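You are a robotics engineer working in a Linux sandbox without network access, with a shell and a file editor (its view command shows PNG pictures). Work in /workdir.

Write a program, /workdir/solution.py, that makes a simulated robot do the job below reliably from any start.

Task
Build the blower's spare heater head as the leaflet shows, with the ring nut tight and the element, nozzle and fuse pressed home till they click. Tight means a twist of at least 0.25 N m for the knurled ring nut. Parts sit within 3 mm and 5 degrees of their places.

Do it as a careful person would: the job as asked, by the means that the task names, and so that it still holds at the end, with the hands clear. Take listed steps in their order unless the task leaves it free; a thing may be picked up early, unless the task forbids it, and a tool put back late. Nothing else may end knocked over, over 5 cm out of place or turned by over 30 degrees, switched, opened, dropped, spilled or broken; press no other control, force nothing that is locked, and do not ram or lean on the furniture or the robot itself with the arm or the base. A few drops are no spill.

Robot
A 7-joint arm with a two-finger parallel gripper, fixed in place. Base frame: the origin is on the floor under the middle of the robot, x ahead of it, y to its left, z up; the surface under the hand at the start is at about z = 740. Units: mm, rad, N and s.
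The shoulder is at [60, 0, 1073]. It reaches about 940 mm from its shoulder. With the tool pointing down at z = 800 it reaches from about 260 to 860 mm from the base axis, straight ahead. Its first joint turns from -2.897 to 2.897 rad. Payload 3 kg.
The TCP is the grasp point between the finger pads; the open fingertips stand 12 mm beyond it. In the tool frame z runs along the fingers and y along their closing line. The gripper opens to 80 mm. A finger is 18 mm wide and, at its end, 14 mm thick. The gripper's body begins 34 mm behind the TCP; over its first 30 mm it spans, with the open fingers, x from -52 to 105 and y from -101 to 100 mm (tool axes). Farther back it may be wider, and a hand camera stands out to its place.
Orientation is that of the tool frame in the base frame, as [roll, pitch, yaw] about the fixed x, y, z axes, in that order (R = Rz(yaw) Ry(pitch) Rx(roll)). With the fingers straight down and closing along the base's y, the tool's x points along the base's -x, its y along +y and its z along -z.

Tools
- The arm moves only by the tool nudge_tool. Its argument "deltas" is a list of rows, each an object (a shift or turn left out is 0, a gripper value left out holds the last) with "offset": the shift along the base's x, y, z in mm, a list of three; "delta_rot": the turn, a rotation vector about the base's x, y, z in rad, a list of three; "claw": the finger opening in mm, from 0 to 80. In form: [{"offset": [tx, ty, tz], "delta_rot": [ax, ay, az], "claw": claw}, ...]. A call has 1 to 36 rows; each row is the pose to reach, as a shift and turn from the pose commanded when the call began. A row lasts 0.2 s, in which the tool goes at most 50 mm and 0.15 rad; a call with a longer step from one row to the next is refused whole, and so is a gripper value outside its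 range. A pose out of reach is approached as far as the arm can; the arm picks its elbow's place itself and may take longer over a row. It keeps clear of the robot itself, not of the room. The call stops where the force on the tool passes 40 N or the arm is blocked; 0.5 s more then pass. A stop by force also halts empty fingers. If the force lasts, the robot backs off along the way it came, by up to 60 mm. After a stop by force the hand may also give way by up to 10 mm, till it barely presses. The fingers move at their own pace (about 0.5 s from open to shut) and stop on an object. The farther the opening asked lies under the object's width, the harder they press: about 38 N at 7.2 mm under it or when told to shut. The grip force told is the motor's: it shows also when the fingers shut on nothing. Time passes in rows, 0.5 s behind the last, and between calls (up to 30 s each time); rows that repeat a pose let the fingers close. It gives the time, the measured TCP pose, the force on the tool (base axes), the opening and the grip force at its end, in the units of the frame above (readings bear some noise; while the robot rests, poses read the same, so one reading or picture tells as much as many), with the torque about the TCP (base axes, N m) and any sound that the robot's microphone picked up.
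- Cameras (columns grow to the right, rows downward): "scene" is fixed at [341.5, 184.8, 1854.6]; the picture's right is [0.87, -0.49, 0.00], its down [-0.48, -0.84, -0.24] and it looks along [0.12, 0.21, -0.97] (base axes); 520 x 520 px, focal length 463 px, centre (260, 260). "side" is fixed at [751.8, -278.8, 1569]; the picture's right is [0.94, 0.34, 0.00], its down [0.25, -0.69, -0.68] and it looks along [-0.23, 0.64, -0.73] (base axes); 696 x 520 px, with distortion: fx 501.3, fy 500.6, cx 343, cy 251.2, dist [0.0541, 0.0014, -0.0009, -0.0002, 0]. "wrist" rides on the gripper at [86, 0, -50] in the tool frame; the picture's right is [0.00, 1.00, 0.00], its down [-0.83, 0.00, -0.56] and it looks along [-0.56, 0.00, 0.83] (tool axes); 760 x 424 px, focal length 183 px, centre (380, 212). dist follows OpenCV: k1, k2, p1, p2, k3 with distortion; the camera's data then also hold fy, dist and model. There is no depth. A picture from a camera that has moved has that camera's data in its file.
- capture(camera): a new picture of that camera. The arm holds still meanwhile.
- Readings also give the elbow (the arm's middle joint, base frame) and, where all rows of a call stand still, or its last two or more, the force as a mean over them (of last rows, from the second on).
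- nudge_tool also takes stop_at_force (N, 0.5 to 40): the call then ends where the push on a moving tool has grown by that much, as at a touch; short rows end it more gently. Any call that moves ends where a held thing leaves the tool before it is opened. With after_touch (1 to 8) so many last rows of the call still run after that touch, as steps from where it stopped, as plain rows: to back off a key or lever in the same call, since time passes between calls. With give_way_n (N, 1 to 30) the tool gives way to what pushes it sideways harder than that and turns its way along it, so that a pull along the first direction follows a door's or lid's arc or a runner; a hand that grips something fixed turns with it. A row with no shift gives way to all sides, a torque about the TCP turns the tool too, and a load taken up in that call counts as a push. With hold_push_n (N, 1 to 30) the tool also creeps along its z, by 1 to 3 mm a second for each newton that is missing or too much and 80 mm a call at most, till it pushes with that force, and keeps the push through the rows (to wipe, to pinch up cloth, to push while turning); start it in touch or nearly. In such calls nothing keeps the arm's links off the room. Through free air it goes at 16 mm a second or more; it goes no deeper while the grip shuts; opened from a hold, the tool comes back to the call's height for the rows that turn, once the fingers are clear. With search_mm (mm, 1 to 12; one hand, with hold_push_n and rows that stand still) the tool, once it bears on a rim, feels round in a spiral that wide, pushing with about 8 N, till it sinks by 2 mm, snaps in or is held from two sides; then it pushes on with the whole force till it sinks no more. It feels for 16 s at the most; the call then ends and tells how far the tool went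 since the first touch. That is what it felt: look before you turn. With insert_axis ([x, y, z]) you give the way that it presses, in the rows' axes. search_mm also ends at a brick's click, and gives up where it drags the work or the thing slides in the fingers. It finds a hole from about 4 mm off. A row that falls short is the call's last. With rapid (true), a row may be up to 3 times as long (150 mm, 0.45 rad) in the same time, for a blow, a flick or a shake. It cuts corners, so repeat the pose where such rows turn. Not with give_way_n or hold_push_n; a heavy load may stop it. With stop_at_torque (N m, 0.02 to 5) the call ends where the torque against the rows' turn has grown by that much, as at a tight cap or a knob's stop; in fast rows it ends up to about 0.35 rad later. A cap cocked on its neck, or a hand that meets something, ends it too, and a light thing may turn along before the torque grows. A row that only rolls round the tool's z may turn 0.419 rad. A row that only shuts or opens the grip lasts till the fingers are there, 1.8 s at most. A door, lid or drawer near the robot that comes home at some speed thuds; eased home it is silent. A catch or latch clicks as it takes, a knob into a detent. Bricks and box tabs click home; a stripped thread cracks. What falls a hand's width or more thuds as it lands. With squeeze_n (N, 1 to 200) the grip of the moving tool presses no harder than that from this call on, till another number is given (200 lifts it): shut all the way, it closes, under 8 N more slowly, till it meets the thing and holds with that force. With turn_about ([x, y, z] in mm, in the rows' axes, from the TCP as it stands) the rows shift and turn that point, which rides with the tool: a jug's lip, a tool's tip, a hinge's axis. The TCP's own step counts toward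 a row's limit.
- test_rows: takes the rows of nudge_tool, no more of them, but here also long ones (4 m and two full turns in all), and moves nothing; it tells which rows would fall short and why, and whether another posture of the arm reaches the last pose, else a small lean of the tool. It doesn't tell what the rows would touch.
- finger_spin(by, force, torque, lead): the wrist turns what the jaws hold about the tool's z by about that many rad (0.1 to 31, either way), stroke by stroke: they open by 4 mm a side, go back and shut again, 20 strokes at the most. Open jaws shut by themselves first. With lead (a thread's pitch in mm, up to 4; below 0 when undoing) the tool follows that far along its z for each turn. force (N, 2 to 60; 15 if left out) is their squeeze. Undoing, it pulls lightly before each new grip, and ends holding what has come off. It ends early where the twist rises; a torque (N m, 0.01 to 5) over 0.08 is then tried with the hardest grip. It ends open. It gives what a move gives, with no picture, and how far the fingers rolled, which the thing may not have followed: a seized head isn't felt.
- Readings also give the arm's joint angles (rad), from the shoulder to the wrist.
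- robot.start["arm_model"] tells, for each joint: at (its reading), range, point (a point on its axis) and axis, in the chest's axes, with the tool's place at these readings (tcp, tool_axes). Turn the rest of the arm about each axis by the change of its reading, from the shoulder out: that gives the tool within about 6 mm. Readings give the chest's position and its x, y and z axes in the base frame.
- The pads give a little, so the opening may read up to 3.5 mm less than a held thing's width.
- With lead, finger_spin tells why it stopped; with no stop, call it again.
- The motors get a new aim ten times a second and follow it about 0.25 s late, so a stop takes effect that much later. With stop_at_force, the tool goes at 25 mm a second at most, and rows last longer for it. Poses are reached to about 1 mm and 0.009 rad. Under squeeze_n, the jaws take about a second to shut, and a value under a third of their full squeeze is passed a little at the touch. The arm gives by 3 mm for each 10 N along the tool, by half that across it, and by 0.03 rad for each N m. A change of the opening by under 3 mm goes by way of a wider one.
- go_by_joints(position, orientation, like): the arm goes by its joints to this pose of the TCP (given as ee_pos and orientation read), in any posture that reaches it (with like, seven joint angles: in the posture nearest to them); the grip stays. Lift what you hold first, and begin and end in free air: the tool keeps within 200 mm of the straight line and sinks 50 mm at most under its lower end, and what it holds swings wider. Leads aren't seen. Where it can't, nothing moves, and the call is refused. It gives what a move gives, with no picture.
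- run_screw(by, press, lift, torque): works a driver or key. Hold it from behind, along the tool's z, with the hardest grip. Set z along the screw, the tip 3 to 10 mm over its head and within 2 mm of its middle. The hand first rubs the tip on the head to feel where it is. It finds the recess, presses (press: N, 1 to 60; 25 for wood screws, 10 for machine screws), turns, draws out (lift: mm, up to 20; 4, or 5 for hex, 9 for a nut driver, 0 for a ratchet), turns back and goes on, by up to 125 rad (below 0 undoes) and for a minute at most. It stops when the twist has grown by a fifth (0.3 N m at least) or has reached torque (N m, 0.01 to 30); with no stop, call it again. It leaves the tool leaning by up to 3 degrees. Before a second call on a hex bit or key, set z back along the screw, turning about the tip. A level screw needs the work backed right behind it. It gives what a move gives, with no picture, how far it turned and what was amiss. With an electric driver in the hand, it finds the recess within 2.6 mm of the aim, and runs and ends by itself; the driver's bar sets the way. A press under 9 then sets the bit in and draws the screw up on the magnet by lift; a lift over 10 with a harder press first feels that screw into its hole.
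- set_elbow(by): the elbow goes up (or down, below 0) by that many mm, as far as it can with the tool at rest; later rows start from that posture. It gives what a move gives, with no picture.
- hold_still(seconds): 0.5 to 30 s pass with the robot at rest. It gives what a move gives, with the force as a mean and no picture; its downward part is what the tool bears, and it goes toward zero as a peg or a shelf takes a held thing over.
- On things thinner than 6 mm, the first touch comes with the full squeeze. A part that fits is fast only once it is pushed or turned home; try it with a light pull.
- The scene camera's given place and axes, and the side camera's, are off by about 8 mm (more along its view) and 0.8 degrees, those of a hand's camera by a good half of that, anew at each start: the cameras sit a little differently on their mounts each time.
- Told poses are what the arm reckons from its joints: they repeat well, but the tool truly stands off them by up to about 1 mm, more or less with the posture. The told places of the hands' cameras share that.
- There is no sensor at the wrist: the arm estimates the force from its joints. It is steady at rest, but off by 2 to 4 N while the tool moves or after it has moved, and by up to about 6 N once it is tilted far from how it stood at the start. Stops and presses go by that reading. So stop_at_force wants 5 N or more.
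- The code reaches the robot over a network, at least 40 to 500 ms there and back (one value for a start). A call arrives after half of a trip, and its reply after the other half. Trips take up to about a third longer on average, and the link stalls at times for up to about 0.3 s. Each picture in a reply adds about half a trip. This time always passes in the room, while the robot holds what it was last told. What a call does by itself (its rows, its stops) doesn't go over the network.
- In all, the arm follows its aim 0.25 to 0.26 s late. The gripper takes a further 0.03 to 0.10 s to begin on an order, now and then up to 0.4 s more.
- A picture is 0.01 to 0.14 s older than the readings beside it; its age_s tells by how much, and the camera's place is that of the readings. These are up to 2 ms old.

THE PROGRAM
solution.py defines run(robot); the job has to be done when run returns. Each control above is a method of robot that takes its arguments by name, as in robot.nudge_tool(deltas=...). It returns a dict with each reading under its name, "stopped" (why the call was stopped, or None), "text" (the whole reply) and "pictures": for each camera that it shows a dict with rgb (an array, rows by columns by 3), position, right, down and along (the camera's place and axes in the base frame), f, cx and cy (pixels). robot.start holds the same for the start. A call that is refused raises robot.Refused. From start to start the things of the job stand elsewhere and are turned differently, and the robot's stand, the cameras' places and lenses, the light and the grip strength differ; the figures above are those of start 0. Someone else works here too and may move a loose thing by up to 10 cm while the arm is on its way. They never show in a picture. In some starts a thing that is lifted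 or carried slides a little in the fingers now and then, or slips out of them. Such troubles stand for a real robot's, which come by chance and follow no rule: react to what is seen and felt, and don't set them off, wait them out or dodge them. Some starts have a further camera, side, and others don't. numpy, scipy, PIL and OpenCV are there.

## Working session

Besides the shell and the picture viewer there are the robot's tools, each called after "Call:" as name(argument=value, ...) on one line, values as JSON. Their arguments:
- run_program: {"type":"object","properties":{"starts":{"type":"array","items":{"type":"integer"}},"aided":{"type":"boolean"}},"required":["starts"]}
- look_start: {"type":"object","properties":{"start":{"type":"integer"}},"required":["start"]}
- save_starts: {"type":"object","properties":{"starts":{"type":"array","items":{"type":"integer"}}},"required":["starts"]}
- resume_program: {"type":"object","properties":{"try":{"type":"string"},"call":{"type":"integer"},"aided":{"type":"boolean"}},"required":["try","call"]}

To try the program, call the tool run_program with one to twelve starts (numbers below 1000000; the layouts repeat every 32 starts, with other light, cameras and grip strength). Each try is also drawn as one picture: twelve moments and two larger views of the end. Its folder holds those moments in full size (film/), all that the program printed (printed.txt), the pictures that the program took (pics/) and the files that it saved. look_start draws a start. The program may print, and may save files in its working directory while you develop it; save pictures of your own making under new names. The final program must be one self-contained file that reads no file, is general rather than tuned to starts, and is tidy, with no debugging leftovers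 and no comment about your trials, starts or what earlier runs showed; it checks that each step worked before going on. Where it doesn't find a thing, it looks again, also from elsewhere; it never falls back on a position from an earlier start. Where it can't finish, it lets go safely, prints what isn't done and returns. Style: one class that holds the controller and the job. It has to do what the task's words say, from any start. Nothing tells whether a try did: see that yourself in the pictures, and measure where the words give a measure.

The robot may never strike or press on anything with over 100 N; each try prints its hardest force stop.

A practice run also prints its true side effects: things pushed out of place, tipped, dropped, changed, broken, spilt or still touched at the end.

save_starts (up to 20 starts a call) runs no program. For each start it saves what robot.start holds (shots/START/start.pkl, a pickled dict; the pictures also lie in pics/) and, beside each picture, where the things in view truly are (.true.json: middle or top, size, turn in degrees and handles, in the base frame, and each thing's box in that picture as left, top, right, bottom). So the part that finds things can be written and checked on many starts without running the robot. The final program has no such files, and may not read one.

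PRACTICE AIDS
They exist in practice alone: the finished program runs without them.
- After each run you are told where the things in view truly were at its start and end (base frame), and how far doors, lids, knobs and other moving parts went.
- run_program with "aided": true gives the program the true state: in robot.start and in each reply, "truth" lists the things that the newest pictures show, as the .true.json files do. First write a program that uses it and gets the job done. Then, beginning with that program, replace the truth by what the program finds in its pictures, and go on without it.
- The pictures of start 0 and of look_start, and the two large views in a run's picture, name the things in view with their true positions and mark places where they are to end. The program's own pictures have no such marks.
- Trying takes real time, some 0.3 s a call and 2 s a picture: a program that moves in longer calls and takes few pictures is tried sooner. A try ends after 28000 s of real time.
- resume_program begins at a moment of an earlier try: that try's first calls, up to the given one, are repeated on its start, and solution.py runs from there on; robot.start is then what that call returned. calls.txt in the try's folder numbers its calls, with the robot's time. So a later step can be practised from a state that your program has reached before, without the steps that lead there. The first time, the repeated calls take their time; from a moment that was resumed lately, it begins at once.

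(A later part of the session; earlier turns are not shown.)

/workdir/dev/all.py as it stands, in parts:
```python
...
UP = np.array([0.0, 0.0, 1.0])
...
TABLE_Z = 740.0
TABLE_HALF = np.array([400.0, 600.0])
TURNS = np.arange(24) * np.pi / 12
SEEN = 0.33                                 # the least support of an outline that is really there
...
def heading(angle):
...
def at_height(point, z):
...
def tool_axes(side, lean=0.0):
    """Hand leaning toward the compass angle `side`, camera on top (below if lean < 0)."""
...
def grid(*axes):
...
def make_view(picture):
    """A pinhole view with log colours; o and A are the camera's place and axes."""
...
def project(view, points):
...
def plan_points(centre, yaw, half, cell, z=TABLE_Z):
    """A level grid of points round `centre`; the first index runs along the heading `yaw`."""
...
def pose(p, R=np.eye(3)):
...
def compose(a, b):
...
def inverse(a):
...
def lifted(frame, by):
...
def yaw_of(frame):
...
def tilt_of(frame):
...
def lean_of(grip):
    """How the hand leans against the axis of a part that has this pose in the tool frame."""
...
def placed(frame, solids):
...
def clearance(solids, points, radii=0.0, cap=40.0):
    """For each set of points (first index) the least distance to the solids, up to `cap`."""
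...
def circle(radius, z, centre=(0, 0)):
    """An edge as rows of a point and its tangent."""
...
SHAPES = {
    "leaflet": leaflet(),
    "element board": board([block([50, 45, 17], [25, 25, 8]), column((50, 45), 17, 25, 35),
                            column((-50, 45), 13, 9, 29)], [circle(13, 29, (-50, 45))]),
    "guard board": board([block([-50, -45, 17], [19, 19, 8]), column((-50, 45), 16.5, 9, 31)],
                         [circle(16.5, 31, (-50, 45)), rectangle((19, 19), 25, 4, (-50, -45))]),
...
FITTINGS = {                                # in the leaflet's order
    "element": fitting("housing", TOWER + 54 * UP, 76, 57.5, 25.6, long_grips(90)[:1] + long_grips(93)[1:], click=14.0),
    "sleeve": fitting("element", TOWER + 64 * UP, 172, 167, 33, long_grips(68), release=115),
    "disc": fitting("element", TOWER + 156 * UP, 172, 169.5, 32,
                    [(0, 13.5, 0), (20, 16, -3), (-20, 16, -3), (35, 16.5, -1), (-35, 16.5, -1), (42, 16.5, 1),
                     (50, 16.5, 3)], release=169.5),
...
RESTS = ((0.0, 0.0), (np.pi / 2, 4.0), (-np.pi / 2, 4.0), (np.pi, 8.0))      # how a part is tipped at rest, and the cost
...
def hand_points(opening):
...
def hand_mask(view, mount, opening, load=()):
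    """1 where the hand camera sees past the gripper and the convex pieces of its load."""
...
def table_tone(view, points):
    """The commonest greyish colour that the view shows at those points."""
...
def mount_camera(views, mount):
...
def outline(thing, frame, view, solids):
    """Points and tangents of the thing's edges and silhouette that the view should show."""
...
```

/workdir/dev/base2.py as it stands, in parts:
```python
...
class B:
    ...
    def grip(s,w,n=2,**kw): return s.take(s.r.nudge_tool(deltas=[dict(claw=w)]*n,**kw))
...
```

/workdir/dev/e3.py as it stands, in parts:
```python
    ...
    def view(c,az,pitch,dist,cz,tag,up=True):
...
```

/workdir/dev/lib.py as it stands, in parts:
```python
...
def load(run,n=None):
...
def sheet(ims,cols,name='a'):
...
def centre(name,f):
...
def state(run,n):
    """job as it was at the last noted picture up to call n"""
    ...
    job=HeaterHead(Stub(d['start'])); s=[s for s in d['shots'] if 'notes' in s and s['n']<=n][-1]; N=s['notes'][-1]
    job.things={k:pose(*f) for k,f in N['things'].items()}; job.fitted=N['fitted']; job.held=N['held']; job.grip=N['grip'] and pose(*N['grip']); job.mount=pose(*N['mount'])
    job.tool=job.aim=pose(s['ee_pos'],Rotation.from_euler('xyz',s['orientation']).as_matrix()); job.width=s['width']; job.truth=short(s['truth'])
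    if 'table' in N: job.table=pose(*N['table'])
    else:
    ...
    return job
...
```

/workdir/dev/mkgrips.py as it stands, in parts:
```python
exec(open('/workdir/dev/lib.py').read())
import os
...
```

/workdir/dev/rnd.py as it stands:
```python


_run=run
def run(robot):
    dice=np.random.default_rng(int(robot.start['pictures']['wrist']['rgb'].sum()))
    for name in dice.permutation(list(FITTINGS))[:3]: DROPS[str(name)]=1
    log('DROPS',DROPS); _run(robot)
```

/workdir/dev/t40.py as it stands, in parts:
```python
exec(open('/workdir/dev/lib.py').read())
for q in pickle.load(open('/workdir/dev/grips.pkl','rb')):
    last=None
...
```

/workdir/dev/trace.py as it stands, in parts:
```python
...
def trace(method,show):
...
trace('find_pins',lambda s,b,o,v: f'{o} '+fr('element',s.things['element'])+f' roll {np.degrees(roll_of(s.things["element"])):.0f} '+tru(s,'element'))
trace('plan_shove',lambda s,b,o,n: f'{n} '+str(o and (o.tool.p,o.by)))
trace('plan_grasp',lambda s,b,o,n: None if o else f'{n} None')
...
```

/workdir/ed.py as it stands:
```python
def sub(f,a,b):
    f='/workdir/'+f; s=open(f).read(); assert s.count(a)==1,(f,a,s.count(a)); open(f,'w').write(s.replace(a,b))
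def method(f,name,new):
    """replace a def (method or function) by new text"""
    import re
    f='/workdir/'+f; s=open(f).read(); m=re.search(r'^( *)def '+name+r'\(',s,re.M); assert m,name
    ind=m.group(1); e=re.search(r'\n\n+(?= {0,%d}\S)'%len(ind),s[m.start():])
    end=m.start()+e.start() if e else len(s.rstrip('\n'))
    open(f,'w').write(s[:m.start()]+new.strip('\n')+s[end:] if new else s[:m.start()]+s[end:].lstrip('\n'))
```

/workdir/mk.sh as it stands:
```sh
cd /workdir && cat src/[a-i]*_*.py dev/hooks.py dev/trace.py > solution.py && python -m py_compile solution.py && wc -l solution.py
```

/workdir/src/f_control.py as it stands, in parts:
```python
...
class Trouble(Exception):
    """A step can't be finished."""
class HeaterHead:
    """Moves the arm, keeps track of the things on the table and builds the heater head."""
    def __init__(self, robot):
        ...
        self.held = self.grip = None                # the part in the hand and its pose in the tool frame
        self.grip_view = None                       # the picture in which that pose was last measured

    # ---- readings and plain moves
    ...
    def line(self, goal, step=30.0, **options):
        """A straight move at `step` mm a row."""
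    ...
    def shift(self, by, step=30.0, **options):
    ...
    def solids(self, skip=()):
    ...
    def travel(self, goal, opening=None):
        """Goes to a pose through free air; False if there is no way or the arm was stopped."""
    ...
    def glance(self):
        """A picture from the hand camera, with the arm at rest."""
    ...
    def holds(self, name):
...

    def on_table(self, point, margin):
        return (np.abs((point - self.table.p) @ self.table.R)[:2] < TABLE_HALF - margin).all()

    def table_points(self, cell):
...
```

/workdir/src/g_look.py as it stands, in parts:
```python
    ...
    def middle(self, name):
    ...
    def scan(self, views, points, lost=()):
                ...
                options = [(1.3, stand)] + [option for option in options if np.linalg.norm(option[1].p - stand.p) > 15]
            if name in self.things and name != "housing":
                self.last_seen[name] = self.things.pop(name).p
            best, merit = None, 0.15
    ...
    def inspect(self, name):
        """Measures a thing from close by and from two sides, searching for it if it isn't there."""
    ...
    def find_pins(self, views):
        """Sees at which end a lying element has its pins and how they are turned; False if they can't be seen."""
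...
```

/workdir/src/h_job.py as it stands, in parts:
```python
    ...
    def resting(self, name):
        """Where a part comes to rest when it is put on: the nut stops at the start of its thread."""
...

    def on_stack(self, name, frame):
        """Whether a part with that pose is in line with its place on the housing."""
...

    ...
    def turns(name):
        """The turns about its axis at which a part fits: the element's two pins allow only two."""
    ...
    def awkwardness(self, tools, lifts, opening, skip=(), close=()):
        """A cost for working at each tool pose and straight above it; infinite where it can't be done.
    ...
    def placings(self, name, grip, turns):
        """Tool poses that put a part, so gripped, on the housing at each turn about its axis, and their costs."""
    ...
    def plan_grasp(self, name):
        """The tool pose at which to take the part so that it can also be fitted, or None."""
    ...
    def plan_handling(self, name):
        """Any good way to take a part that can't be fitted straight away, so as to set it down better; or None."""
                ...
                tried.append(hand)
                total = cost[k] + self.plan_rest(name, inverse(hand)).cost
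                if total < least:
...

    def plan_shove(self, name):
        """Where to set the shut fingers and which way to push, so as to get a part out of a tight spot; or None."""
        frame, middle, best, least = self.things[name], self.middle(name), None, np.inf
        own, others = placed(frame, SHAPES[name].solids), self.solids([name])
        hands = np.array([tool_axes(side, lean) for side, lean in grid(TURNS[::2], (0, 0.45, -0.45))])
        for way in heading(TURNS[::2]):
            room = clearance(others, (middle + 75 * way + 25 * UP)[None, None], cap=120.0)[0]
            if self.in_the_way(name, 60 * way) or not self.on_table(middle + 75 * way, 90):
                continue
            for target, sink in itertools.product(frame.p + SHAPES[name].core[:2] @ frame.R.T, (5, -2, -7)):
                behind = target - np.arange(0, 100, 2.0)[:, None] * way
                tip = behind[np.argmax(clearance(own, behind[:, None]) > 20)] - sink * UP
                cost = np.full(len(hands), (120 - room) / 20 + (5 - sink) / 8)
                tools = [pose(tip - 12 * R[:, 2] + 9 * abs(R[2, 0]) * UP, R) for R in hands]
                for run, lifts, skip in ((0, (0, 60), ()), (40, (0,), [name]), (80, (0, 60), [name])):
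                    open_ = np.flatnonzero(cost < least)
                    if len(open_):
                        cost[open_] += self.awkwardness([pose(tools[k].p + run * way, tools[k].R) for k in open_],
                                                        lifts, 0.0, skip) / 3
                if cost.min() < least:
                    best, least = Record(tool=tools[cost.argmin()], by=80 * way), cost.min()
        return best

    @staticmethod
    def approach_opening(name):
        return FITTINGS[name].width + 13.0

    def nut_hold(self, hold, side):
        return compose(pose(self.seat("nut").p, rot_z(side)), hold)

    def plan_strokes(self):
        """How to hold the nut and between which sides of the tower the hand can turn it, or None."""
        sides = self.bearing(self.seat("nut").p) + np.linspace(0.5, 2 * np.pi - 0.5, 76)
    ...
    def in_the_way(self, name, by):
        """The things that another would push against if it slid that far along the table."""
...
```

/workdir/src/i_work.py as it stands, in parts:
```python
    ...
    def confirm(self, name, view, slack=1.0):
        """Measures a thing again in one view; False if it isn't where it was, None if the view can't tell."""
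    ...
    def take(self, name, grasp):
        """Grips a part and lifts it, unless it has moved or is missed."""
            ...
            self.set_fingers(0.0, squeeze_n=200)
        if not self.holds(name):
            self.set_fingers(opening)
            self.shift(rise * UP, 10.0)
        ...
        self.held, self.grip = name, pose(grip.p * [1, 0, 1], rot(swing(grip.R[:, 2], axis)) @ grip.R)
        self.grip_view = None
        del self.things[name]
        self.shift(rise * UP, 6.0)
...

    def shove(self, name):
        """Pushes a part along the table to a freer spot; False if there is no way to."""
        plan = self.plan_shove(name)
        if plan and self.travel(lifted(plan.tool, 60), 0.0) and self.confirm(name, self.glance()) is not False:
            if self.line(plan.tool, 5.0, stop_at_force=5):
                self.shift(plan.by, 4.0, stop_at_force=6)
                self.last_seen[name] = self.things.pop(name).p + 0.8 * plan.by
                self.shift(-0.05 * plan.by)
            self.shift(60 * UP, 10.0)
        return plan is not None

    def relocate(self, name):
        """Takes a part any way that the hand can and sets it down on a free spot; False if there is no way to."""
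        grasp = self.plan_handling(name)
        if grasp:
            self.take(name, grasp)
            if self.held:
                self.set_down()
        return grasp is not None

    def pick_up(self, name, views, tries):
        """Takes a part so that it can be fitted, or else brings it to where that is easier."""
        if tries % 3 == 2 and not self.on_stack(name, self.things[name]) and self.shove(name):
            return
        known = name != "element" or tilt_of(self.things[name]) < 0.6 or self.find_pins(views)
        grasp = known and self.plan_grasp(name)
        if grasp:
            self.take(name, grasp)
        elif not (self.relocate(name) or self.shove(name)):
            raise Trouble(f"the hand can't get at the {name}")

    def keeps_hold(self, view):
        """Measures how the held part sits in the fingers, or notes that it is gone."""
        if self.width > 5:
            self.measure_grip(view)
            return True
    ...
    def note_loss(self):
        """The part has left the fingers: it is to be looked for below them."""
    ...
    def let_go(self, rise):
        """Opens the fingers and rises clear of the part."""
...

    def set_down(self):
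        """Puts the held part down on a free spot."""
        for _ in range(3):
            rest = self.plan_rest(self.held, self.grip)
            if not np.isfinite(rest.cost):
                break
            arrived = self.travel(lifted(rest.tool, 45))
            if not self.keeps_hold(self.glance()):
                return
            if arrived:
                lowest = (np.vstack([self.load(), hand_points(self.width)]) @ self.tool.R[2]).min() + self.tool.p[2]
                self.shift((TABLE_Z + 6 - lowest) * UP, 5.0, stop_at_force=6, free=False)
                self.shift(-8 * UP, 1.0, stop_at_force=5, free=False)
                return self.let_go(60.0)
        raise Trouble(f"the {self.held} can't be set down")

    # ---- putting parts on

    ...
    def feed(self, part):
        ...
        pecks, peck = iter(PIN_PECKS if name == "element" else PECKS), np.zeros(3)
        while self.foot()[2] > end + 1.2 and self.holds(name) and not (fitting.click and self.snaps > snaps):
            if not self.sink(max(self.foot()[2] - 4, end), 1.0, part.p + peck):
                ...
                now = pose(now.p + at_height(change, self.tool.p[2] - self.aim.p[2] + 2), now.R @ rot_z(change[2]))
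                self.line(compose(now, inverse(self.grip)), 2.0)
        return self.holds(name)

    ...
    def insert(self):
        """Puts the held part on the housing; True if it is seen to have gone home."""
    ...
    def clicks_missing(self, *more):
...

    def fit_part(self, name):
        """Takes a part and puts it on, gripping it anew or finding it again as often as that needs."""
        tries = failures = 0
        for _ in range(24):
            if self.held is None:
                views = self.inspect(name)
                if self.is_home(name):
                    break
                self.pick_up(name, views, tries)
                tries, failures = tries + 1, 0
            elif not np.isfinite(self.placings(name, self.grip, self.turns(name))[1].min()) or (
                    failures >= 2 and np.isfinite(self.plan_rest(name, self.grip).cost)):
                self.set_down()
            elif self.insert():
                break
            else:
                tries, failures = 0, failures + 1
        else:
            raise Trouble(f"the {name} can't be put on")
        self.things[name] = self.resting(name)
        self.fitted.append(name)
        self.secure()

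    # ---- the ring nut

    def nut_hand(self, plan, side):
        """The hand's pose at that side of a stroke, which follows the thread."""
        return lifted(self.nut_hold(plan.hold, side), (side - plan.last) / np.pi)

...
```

```bash
cd /workdir && export OMP_NUM_THREADS=1 && cat >> dev/lib.py <<'E'
def grip_view(q,s):
    pic=dict(s.pic); pic['rgb']=cv2.imdecode(pic['rgb'],1); v=make_view(pic); v.rgb=pic['rgb']; v.tool=s.tool; mount_camera([v],q.mount)
    v.free=hand_mask(v,q.mount,s.width,[piece@s.before.R.T+s.before.p for piece in SHAPES[q.name].pieces])
    v.tone=table_tone(v,plan_points(s.table[0],yaw_of(pose(*s.table)),TABLE_HALF-10,20.) if s.table else plan_points(s.tool.p,0.,300,20.)); return v
E
cat > dev/t41.py <<'E'
exec(open('/workdir/dev/lib.py').read())
want={('029_start35',76),('031_start58',199),('031_start38',529),('031_start58',879),('031_start58',468),('021_start21',75),('031_start38',246),('031_start38',206),('029_start39',45)}; ims=[]
for q in pickle.load(open('/workdir/dev/grips.pkl','rb')):
    for s in q.steps:
        if (q.run,s.n) in want:
            v=grip_view(q,s); own=Record(o=q.mount.p,A=q.mount.R,K=v.K,free=hand_mask(v,q.mount,s.width)); im=cv2.resize(np.clip(v.rgb*(100/np.median(v.rgb)),0,255).astype(np.uint8),None,fx=1.5,fy=1.5,interpolation=cv2.INTER_CUBIC)
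            for g,col in ((s.before,(0,255,0)),(s.after,(255,0,255))):
                for u in (project(own,outline(SHAPES[q.name],g,own,())[0])+.5)*1.5-.5: cv2.circle(im,tuple(int(k*8) for k in u),9,col,-1,cv2.LINE_AA,3)
            im=im[170:600,370:770].copy(); cv2.putText(im,f'{q.run} {s.n}',(4,14),0,.5,(255,255,0),1); ims.append(im)
sheet(ims,3)
E
python dev/t41.py
```

```text
(no output)
```

View /workdir/v/a.png

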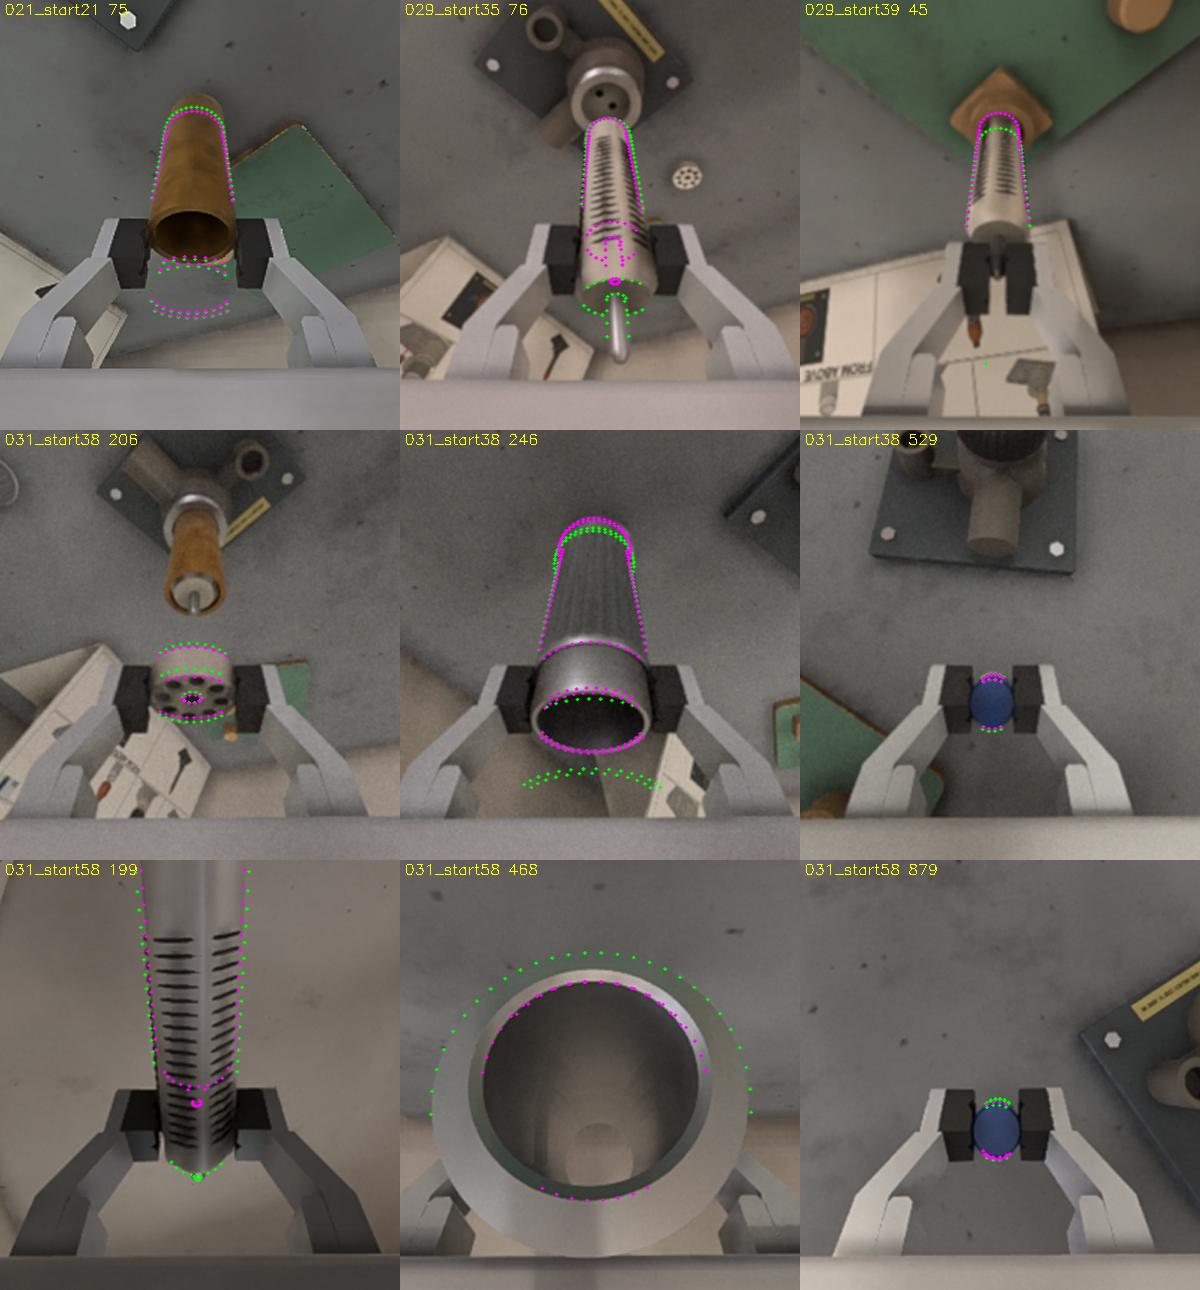

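```bash
cd /workdir && export OMP_NUM_THREADS=1 && python - <<'E'
from ed import *
method('src/f_control.py','measure_grip','''
    def measure_grip(self, view):
        """Sees how the held part sits in the fingers, where it may have slid down."""
        thing, down = SHAPES[self.held], -UP @ self.tool.R * [1, 0, 1]
        own = Record(o=self.mount.p, A=self.mount.R, K=view.K, soft=view.soft, free=hand_mask(view, self.mount, self.width))

        def attempt(guess, shift, turn):
            spread = np.array([shift, 0.1, shift, 0.002, turn, 1e-5])
            return fit_outline(thing, guess, [own], spread, pivot=pose(np.zeros(3)))

        found = attempt(self.grip, 0.5, 0.008)
        part = (own.free > 0) & (cv2.dilate(view.free, np.ones((5, 5))) == 0)
        if self.grip_view is None or likeness(self.grip_view, view, part) < 0.76:
            slid = max((attempt(pose(self.grip.p + way * down, self.grip.R), 2.5, 0.004)
                        for way in np.arange(3, min(thing.length, 40), 6)), key=lambda other: other.support)
            if slid.support > found.support + 0.1 and (slid.frame.p - self.grip.p) @ down > 0:
                found = attempt(slid.frame, 1.0, 0.008)
        if found.support > SEEN:
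            self.grip, self.grip_view = found.frame, view
''')
E
cat > dev/t42.py <<'E'
exec(open('/workdir/dev/lib.py').read())
_l=likeness; L=[]
def likeness(*a): L.append(_l(*a)); return L[-1]
_f=fit_outline; F=[]
def fit_outline(*a,**k): F.append(_f(*a,**k)); return F[-1]
E={}; low=[]
for q in pickle.load(open('/workdir/dev/grips.pkl','rb'))[int(sys.argv[1])::2]:
    if (q.run,q.name) in (('031_start55','sleeve'),('031_start36','disc')): continue
    job=HeaterHead.__new__(HeaterHead); job.held=q.name; job.mount=q.mount; job.grip=q.steps[0].before; job.grip_view=None
    for k,s in enumerate(q.steps):
        if s.width<3: break
        s.before=job.grip; job.tool=s.tool; job.width=s.width; v=grip_view(q,s); L.clear(); F.clear(); job.measure_grip(v)
        c=(np.array(s.t['centre'])-s.tool.p)@s.tool.R; eb,ea=[np.linalg.norm(centre(q.name,g)-c) for g in (s.before,job.grip)]; ta=np.degrees(tilt_of(compose(s.tool,job.grip)))-s.t['tilt']
        E.setdefault(q.name,[]).append(ea); jump=np.linalg.norm(job.grip.p-s.before.p)
        if L and L[0]<.76: low.append(f'{q.name[:3]}{L[0]:.2f}')
        if jump>2.2 or ea>3.2: print(q.run,s.n,q.name,k,f'lean {np.degrees(lean_of(s.before)):.0f} err {eb:.1f}->{ea:.1f} t{ta:.0f} jump {jump:.1f} like {L and round(L[0],2)} near {F[0].support:.2f}/{F[0].count} best {max(f.support for f in F):.2f}')
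print({n:np.median(e).round(2) for n,e in E.items()},low)
E
python dev/t42.py 0 > /tmp/a.txt & python dev/t42.py 1 > /tmp/b.txt; wait; cat /tmp/a.txt /tmp/b.txt
```

```text
021_start21 75 sleeve 0 lean -0 err 19.6->1.1 t-1 jump 19.7 like [] near 0.28/82 best 0.55
024_start19 439 fuse 0 lean -90 err 1.7->4.8 t4 jump 5.7 like [] near 0.47/27 best 0.63
024_start19 442 fuse 1 lean -90 err 5.9->5.8 t5 jump 0.1 like 0.95 near 0.61/28 best 0.61
024_start19 489 fuse 0 lean -90 err 1.0->5.8 t6 jump 5.5 like [] near 0.50/27 best 0.64
024_start19 492 fuse 1 lean -90 err 5.4->5.3 t6 jump 0.0 like 0.95 near 0.62/28 best 0.62
024_start2 157 disc 1 lean -0 err 3.5->0.6 t0 jump 3.1 like -0.5 near 0.40/40 best 0.64
029_start39 45 element 0 lean 0 err 30.5->30.5 t-1 jump 0.1 like [] near 0.42/46 best 0.52
029_start39 48 element 1 lean 0 err 29.9->29.9 t0 jump 0.1 like 0.91 near 0.47/46 best 0.47
031_start38 246 guard 0 lean 0 err 20.4->1.6 t-1 jump 20.5 like [] near 0.27/121 best 0.43
031_start38 529 fuse 0 lean 50 err 1.0->9.3 t0 jump 8.8 like [] near 0.45/19 best 0.56
031_start38 532 fuse 1 lean 50 err 9.2->9.2 t0 jump 0.3 like 0.22 near 0.58/20 best 0.59
031_start38 556 fuse 2 lean 50 err 9.1->9.1 t0 jump 0.1 like 0.73 near 0.58/20 best 0.59
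031_start58 994 fuse 3 lean 50 err 0.7->8.6 t1 jump 8.2 like 0.11 near 0.35/20 best 0.54
{'element': np.float64(0.99), 'disc': np.float64(0.67), 'nut': np.float64(0.79), 'sleeve': np.float64(0.76), 'guard': np.float64(0.72), 'nozzle': np.float64(1.06), 'fuse': np.float64(1.57)} ['nut0.66', 'gua0.72', 'nut0.41', 'noz0.72', 'nut0.46', 'nut0.38', 'sle0.38', 'noz0.71', 'nut0.56', 'fus0.75', 'dis-0.50', 'gua0.41', 'nut0.75', 'dis0.56', 'nut-0.02', 'fus0.44', 'nut0.67', 'noz0.75', 'noz0.05', 'ele0.63', 'nut0.50', 'fus0.22', 'fus0.73', 'fus-0.02', 'nut0.71', 'ele0.72', 'nut0.74', 'fus0.41', 'fus0.11', 'sle0.04']
021_start21 42 element 1 lean 0 err 3.5->3.6 t1 jump 0.8 like 0.73 near 0.60/70 best 0.67
022_start6 372 nozzle 2 lean -0 err 7.4->4.1 t-6 jump 4.4 like -0.02 near 0.26/30 best 0.62
022_start6 426 nozzle 3 lean -0 err 5.0->4.9 t-13 jump 0.1 like 0.77 near 0.45/38 best 0.45
022_start6 429 nozzle 4 lean -0 err 5.3->5.1 t12 jump 0.2 like 0.67 near 0.55/36 best 0.55
024_start19 415 fuse 0 lean -90 err 1.4->6.9 t6 jump 5.9 like [] near 0.51/25 best 0.62
024_start19 418 fuse 1 lean -90 err 6.1->6.0 t7 jump 0.0 like 0.95 near 0.62/26 best 0.62
024_start19 514 fuse 0 lean -90 err 0.8->2.5 t6 jump 3.2 like [] near 0.46/25 best 0.62
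024_start19 590 fuse 0 lean -90 err 1.1->6.0 t6 jump 5.7 like [] near 0.48/25 best 0.63
024_start19 593 fuse 1 lean -90 err 6.1->6.1 t6 jump 0.0 like 0.93 near 0.60/28 best 0.60
024_start2 275 nut 0 lean 50 err 5.8->7.4 t22 jump 1.9 like [] near 0.40/106 best 0.44
024_start2 280 nut 1 lean 50 err 7.4->7.8 t-21 jump 0.5 like 0.86 near 0.41/106 best 0.41
024_start2 337 nut 2 lean 50 err 7.8->8.2 t-23 jump 0.4 like 0.75 near 0.42/105 best 0.42
024_start2 396 nut 3 lean 49 err 7.9->7.9 t-24 jump 0.1 like 0.83 near 0.39/105 best 0.39
031_start34 554 nozzle 0 lean -110 err 3.2->2.0 t-2 jump 4.0 like [] near 0.70/24 best 0.82
031_start38 279 guard 0 lean -0 err 29.0->3.0 t-1 jump 29.9 like [] near 0.26/116 best 0.44
031_start58 211 element 2 lean -80 err 4.1->12.9 t-4 jump 16.0 like 0.38 near 0.23/62 best 0.38
031_start58 233 element 3 lean -80 err 13.2->13.3 t-4 jump 0.1 like 1.0 near 0.39/75 best 0.39
031_start58 245 element 4 lean -80 err 12.9->12.9 t-4 jump 0.2 like 0.97 near 0.39/75 best 0.39
031_start58 267 element 5 lean -80 err 13.1->13.2 t5 jump 0.1 like 0.88 near 0.40/75 best 0.40
{'sleeve': np.float64(0.88), 'guard': np.float64(0.61), 'element': np.float64(1.06), 'disc': np.float64(1.03), 'nut': np.float64(0.74), 'fuse': np.float64(1.29), 'nozzle': np.float64(0.86)} ['ele0.73', 'nut0.49', 'nut0.61', 'nut0.66', 'fus0.31', 'noz0.59', 'noz-0.02', 'noz0.67', 'noz0.67', 'noz0.58', 'noz0.67', 'fus0.44', 'noz0.51', 'nut0.75', 'noz0.65', 'noz0.67', 'nut0.75', 'gua0.44', 'gua-0.02', 'noz0.63', 'fus0.44', 'dis0.62', 'noz0.74', 'fus0.70', 'fus0.48', 'gua0.66', 'nut0.71', 'noz-0.19', 'fus0.21', 'ele-0.54', 'ele0.38', 'sle0.61', 'sle0.35', 'gua0.02', 'noz0.69', 'fus0.33']
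```

```bash
cd /workdir && export OMP_NUM_THREADS=1 && cat > /tmp/e4.py <<'E'
import sys; sys.path.insert(0,'/workdir')
from ed import *
F,G,H,I='src/f_control.py','src/g_look.py','src/h_job.py','src/i_work.py'
sub(F,'''        if self.grip_view is None or likeness(self.grip_view, view, part) < 0.76:
''','''        narrowed = self.width < self.grip_width - 2.5
        if narrowed or self.grip_view is None or likeness(self.grip_view, view, part) < 0.76:
''')
sub(F,'''            if slid.support > found.support + 0.1 and (slid.frame.p - self.grip.p) @ down > 0:
''','''            plain = slid.support > max(1.4 * found.support, 0.42) and slid.count > 29
            if (narrowed or plain) and (slid.frame.p - self.grip.p) @ down > 0:
''')
sub(F,'self.grip, self.grip_view = found.frame, view','self.grip, self.grip_view, self.grip_width = found.frame, view, self.width')
sub(F,'''        self.grip_view = None                       # the picture in which that pose was last measured
''','''        self.grip_view = self.grip_width = None     # the picture and the opening when that pose was last measured
''')
sub(F,'''    def on_table(''','''    def loaded(self):
        return self.width > 3

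    def on_table(''')
sub(I,'        self.grip_view = None\n','        self.grip_view, self.grip_width = None, self.width\n')
sub(I,'        if self.width > 5:\n','        if self.loaded():\n')
sub(I,'end + 1.2 and self.holds(name) and not','end + 1.2 and self.loaded() and not')
sub(I,'''                self.line(compose(now, inverse(self.grip)), 2.0)
        return self.holds(name)''','''                self.line(compose(now, inverse(self.grip)), 2.0)
        return self.loaded()''')
sub(I,'''            if not self.holds(name):
                self.note_loss()''','''            if not self.loaded():
                self.note_loss()''')
sub(G,'''            if name in self.things and name != "housing":
''','''            if name in self.last_seen and name == self.next_part() and "housing" in self.things:
                options.append((1.0, self.resting(name)))
            if name in self.things and name != "housing":
''')
sub(H,'''    def on_stack(''','''    def next_part(self):
        return next((name for name in FITTINGS if name not in self.fitted), None)

    def on_stack(''')
method(H,'plan_rest','''
    def openness(self, name, points):
        """How good level places are for a part: clear of other things and the table's edge, and within easy reach."""
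        inside = (TABLE_HALF - np.abs((points - self.table.p) @ self.table.R)[:, :2]).min(1)
        room = np.minimum(clearance(self.solids([name]), (points * [1, 1, 0] + (TABLE_Z + 5) * UP)[:, None], cap=130.0), inside)
        return room - 0.3 * np.abs(np.linalg.norm((points - self.arm.shoulder)[:, :2], axis=1) - 540)

    def rests(self, name, grip):
        """Tool poses that set a part, so gripped, down on a free spot, as (cost, pose); the best first."""
        points = self.table_points(25.0)[6:-6, 6:-6].reshape(-1, 3)
        merit = self.openness(name, points)
        skin, hand = SHAPES[name].skin @ grip.R.T + grip.p, hand_points(self.approach_opening(name))
        tools, penalties = [], []
        for _ in range(3):
            spot = points[merit.argmax()]
            for (tip, penalty), side in itertools.product(RESTS[name == "element":], TURNS):
                R = tool_axes(side, lean_of(grip) + tip)
                fall = max((skin @ R[2]).min() - (hand @ R[2]).min() + 1, 0)
                if R[2, 2] < 0.2 and fall < 12:
                    tools.append(pose(spot - at_height(skin.mean(0) @ R.T, (skin @ R[2]).min() - fall), R))
                    penalties.append(penalty + 1.5 * fall + (130 - merit.max()) / 25)
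            merit[np.linalg.norm(points - spot, axis=1) < 110] = -1000
        cost = self.awkwardness(tools, (0, 60), self.approach_opening(name), skip=[name]) + penalties if tools else []
        return [(cost[k], tools[k]) for k in np.argsort(cost) if np.isfinite(cost[k])]

    def plan_rest(self):
        """The tool pose at which to set the held part down, if possible so that it can be fitted from there; or None."""
        tools = [tool for _, tool in self.rests(self.held, self.grip)]
        trial = copy.copy(self)
        for tool in tools[:1] + tools[2:40:3]:
            trial.things = {**self.things, self.held: compose(tool, self.grip)}
            if trial.plan_grasp(self.held):
                return tool
        return tools[0] if tools else None
''')
sub(H,'total = cost[k] + self.plan_rest(name, inverse(hand)).cost','total = cost[k] + min((rest for rest, _ in self.rests(name, inverse(hand))), default=np.inf)')
method(H,'plan_shove','''
    def plan_shove(self, name):
        """How the shut fingers can get a part out of a tight spot, pushing from behind or rolling it from above."""
        frame, thing, yaw = self.things[name], SHAPES[name], yaw_of(self.table)
        own, core = placed(frame, thing.solids), frame.p + thing.core @ frame.R.T
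        above = core[1] + np.arange(0, 120, 0.5)[:, None] * UP
        top = above[np.argmax(clearance(own, above[:, None]) > 0)]
        options = []
        for way in heading(TURNS[::2] + yaw):
            starts = [(top - 6 * way, 32.0, 16.0, 1.0)] if top[2] < TABLE_Z + 70 else []
            for target, up in itertools.product(core[:2], (-5, 2, 7)):
                behind = target - np.arange(0, 100, 2.0)[:, None] * way
                starts.append((behind[np.argmax(clearance(own, behind[:, None]) > 20)] + up * UP, 80.0, 65.0, (up + 5) / 8))
            for tip, run, moved, penalty in starts:
                gain = self.openness(name, core + moved * way).min() - self.openness(name, core).min()
                if not self.in_the_way(name, moved * way) and self.on_table(core[1] + moved * way, 30):
                    options.append(Record(tip=tip, way=way, run=run, moved=moved, cost=penalty - gain / 4))
        hands = np.array([tool_axes(side, lean) for side, lean in grid(TURNS[::2] + yaw, (0, 0.45, -0.45))])
        best, least = None, np.inf
        for plan in sorted(options, key=lambda other: other.cost):
            plan.rolls = plan.moved < plan.run - 15
            tools = [pose(plan.tip - 12 * R[:, 2] + 9 * abs(R[2, 0]) * UP, R) for R in hands]
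            cost = plan.cost + 2 * np.abs(hands[:, 2, 0])
            for part, lifts in ((0, (0, 60)), (0.5, (0,)), (1, (0, 60))):
                live = np.flatnonzero(cost < least)
                if len(live):
                    cost[live] += self.awkwardness([pose(tools[k].p + part * plan.run * plan.way, tools[k].R) for k in live],
                                                   lifts, 0.0, [name] if part or plan.rolls else []) / 3
            if cost.min() < least:
                best, least, plan.tool = plan, cost.min(), tools[cost.argmin()]
        return best
''')
method(I,'shove','''
    def shove(self, name):
        """Pushes or rolls a part along the table toward a freer spot; False if there is no way to."""
        plan = self.plan_shove(name)
        if plan and self.travel(lifted(plan.tool, 60), 0.0) and self.confirm(name, self.glance()) is not False:
            if plan.rolls:
                self.line(lifted(plan.tool, 6), 5.0, stop_at_force=5)
                self.shift(-8 * UP, 1.0, stop_at_force=5, free=False)
                self.shift(plan.run * plan.way, 4.0, stop_at_force=15, free=False)
            elif self.line(plan.tool, 5.0, stop_at_force=5):
                self.shift(plan.run * plan.way, 4.0, stop_at_force=6)
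                self.shift(-4 * plan.way)
            self.last_seen[name] = self.things.pop(name).p + plan.moved * plan.way
            self.shift(60 * UP, 10.0)
        return plan is not None
''')
method(I,'pick_up','''
    def pick_up(self, name, views, tries):
        """Takes a part so that it can be fitted, or else brings it to where that is easier."""
        loose = not self.on_stack(name, self.things[name])
        if loose and tries % 4 == 3 and self.shove(name):
            return
        known = name != "element" or tilt_of(self.things[name]) < 0.6 or self.find_pins(views)
        grasp = known and self.plan_grasp(name)
        if grasp:
            self.take(name, grasp)
        elif not (self.relocate(name) or loose and self.shove(name)):
            self.last_seen[name] = self.things.pop(name).p
''')
method(I,'set_down','''
    def set_down(self):
        """Puts the held part down on a free spot."""
        for _ in range(3):
            tool = self.plan_rest()
            if tool is None:
                break
            arrived = self.travel(lifted(tool, 45))
            if not self.keeps_hold(self.glance()):
                return
            if arrived:
                lowest = (np.vstack([self.load(), hand_points(self.width)]) @ self.tool.R[2]).min() + self.tool.p[2]
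                if self.shift((TABLE_Z + 6 - lowest) * UP, 5.0, stop_at_force=6, free=False):
                    self.shift(-8 * UP, 1.0, stop_at_force=5, free=False)
                return self.let_go(60.0)
        raise Trouble(f"the {self.held} can't be set down")
''')
method(I,'fit_part','''
    def fit_part(self, name):
        """Takes a part and puts it on, gripping it anew or finding it again as often as that needs."""
        tries = failures = 0
        for _ in range(40):
            if self.held is None:
                views = self.inspect(name)
                if self.is_home(name):
                    break
                if self.clicks_missing() > 0 and not self.on_stack(name, self.things[name]):
                    self.secure()
                if tries > 15:
                    raise Trouble(f"the hand can't get at the {name}")
                self.pick_up(name, views, tries)
                tries, failures = tries + 1, 0
            elif not np.isfinite(self.placings(name, self.grip, self.turns(name))[1].min()) or (
                    failures >= 2 and self.rests(name, self.grip)):
                self.set_down()
            elif self.insert():
                break
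            else:
                tries, failures = 0, failures + 1
        else:
            raise Trouble(f"the {name} can't be put on")
        self.things[name] = self.resting(name)
        self.fitted.append(name)
        self.secure()
''')
sub('dev/trace.py',"str(o and (o.tool.p,o.by))","str(o and (o.rolls,o.tool.p.round(),o.tool.R[:,2],o.way))")
sub('dev/t42.py','job.grip_view=None','job.grip_view=None; job.grip_width=FITTINGS[q.name].width-1')
sub('dev/lib.py',"job.mount=pose(*N['mount'])\n    job.tool","job.mount=pose(*N['mount']); job.last_seen=dict(N.get('last_seen',{}))\n    job.tool")
sub('dev/resume.py',"    if 'table' in N:","    job.last_seen=dict(N.get('last_seen',{})); job.grip_width=s['width']\n    if 'table' in N:")
E
python /tmp/e4.py && cat > dev/t43.py <<'E'
exec(open('/workdir/dev/lib.py').read())
for run,n,name in (('031_start43',68,'element'),('024_start2',657,'fuse'),('031_start58',129,'element'),('031_start58',799,'nozzle')):
    job=state(run,n); t0=time.time(); s=job.plan_shove(name); print(run,name,job.middle(name),s and (s.rolls,s.tool.p,s.tool.R[:,2],s.way,s.cost),round(time.time()-t0))
job=state('031_start43',68); f=job.things['element']
for dx in (16,32,48,64,80):
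    job.things['element']=pose(f.p-[dx,0,0],f.R); s=job.plan_shove('element'); print(dx,s and (s.rolls,s.way),bool(job.plan_grasp('element')),bool(job.plan_handling('element')))
job=state('031_start58',114); t0=time.time(); t=job.plan_rest(); print(t.p,time.time()-t0); job.things['element']=compose(t,job.grip); print(job.plan_grasp('element'))
E
python dev/t43.py > /tmp/a.txt 2>&1 & (python dev/t42.py 0; python dev/t42.py 1) | grep -v '^{' | grep -v 'jump [01]\.'; wait; cat /tmp/a.txt
```

```text
021_start21 75 sleeve 0 lean -0 err 19.6->1.1 t-1 jump 19.7 like [] near 0.28/82 best 0.55
024_start2 157 disc 1 lean -0 err 3.5->0.6 t0 jump 3.1 like -0.5 near 0.40/40 best 0.64
029_start39 45 element 0 lean 0 err 30.5->9.9 t-1 jump 20.7 like [] near 0.42/46 best 0.53
031_start38 246 guard 0 lean 0 err 20.4->1.6 t-1 jump 20.5 like [] near 0.27/121 best 0.43
022_start6 372 nozzle 2 lean -0 err 7.4->4.1 t-6 jump 4.4 like -0.02 near 0.26/30 best 0.62
031_start38 279 guard 0 lean -0 err 29.0->3.0 t-1 jump 29.9 like [] near 0.26/116 best 0.44
031_start58 267 element 5 lean -80 err 4.4->7.2 t5 jump 11.5 like 0.38 near 0.36/62 best 0.51
031_start43 element [795.05 211.86 753.26] (True, array([792.83, 206.67, 780.98]), array([ 0.43,  0.  , -0.9 ]), array([-0.5 ,  0.87,  0.  ]), np.float64(-1.1652956756134074)) 4
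024_start2 fuse [618.27 310.92 748.05] (False, array([655.17, 335.26, 757.32]), array([-0.31,  0.31, -0.9 ]), array([-0.71, -0.71,  0.  ]), np.float64(-6.723728692302904)) 3
031_start58 element [426.83 373.39 752.81] (True, array([426.83, 367.39, 777.81]), array([ 0.,  0., -1.]), array([0., 1., 0.]), np.float64(0.1693629260747329)) 0
031_start58 nozzle [463.55  98.59 768.74] (False, array([441.55, 136.69, 775.74]), array([ 0.,  0., -1.]), array([ 0.5 , -0.87,  0.  ]), np.float64(-1.7015890910144158)) 0
16 (False, array([-0.87,  0.5 ,  0.  ])) False False
32 (True, array([-1.,  0.,  0.])) False False
48 (True, array([-0.5 ,  0.87,  0.  ])) False True
64 (True, array([0.5 , 0.87, 0.  ])) False True
80 (True, array([1., 0., 0.])) False True
[424.12 370.56 756.17] 1.4182171821594238
namespace(frame=namespace(p=array([408.12, 311.  , 752.52]), R=array([[ 0.95, -0.19,  0.26],
       [-0.25,  0.05,  0.97],
       [-0.19, -0.98,  0.  ]])), tool=namespace(p=array([431.16, 396.96, 756.52]), R=array([[ 0.24,  0.97, -0.09],
       [ 0.91, -0.26, -0.33],
       [-0.34, -0.  , -0.94]])), cost=np.float64(4.477225755364934))
```

```bash
cd /workdir && export OMP_NUM_THREADS=1 && python - <<'E'
from ed import *
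H='src/h_job.py'
sub(H,'''            starts = [(top - 6 * way, 32.0, 16.0, 1.0)] if top[2] < TABLE_Z + 70 else []
''','''            rolls = top[2] < TABLE_Z + 70 and abs(way @ frame.R[:, 2]) < 0.3
            starts = [(top - 6 * way, 30.0, 14.0, 1.0)] if rolls else []
''')
sub(H,'(0, 0.45, -0.45))])','(0, 0.2, -0.2, 0.45, -0.45))])\n        edges = -9 * np.sign(hands[:, 2:, 0].round(3)) * hands[:, :, 0]')
sub(H,'''            tools = [pose(plan.tip - 12 * R[:, 2] + 9 * abs(R[2, 0]) * UP, R) for R in hands]
''','''            tools = [pose(plan.tip - 12 * R[:, 2] - edge * [plan.rolls, plan.rolls, 1], R) for R, edge in zip(hands, edges)]
''')
E
python dev/t43.py | head -9
```

```text
031_start43 element [795.05 211.86 753.26] (True, array([807.49, 211.86, 779.81]), array([ 0.2 ,  0.  , -0.98]), array([-1.,  0.,  0.]), np.float64(-3.386566332454837)) 5
024_start2 fuse [618.27 310.92 748.05] (False, array([655.17, 335.26, 757.32]), array([-0.31,  0.31, -0.9 ]), array([-0.71, -0.71,  0.  ]), np.float64(-6.723728692302904)) 6
031_start58 element [426.83 373.39 752.81] (True, array([432.83, 373.39, 777.81]), array([ 0.,  0., -1.]), array([-1.,  0.,  0.]), np.float64(1.759066292796998)) 0
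031_start58 nozzle [463.55  98.59 768.74] (False, array([441.55, 136.69, 775.74]), array([ 0.,  0., -1.]), array([ 0.5 , -0.87,  0.  ]), np.float64(-1.7015890910144158)) 1
16 (False, array([-0.5 ,  0.87,  0.  ])) False False
32 (False, array([-0.5 ,  0.87,  0.  ])) False False
48 (True, array([-1.,  0.,  0.])) False True
64 (False, array([0., 1., 0.])) False True
80 (True, array([1., 0., 0.])) False True
```

```bash
cd /workdir && sh mk.sh && cat dev/drops.py dev/rnd.py >> solution.py && python -m py_compile solution.py && python -m pyflakes dev/all.py 2>&1 | head; rm -rf runs/021_* runs/029_*
```

```text
2118 solution.py
python3.13: No module named pyflakes
```

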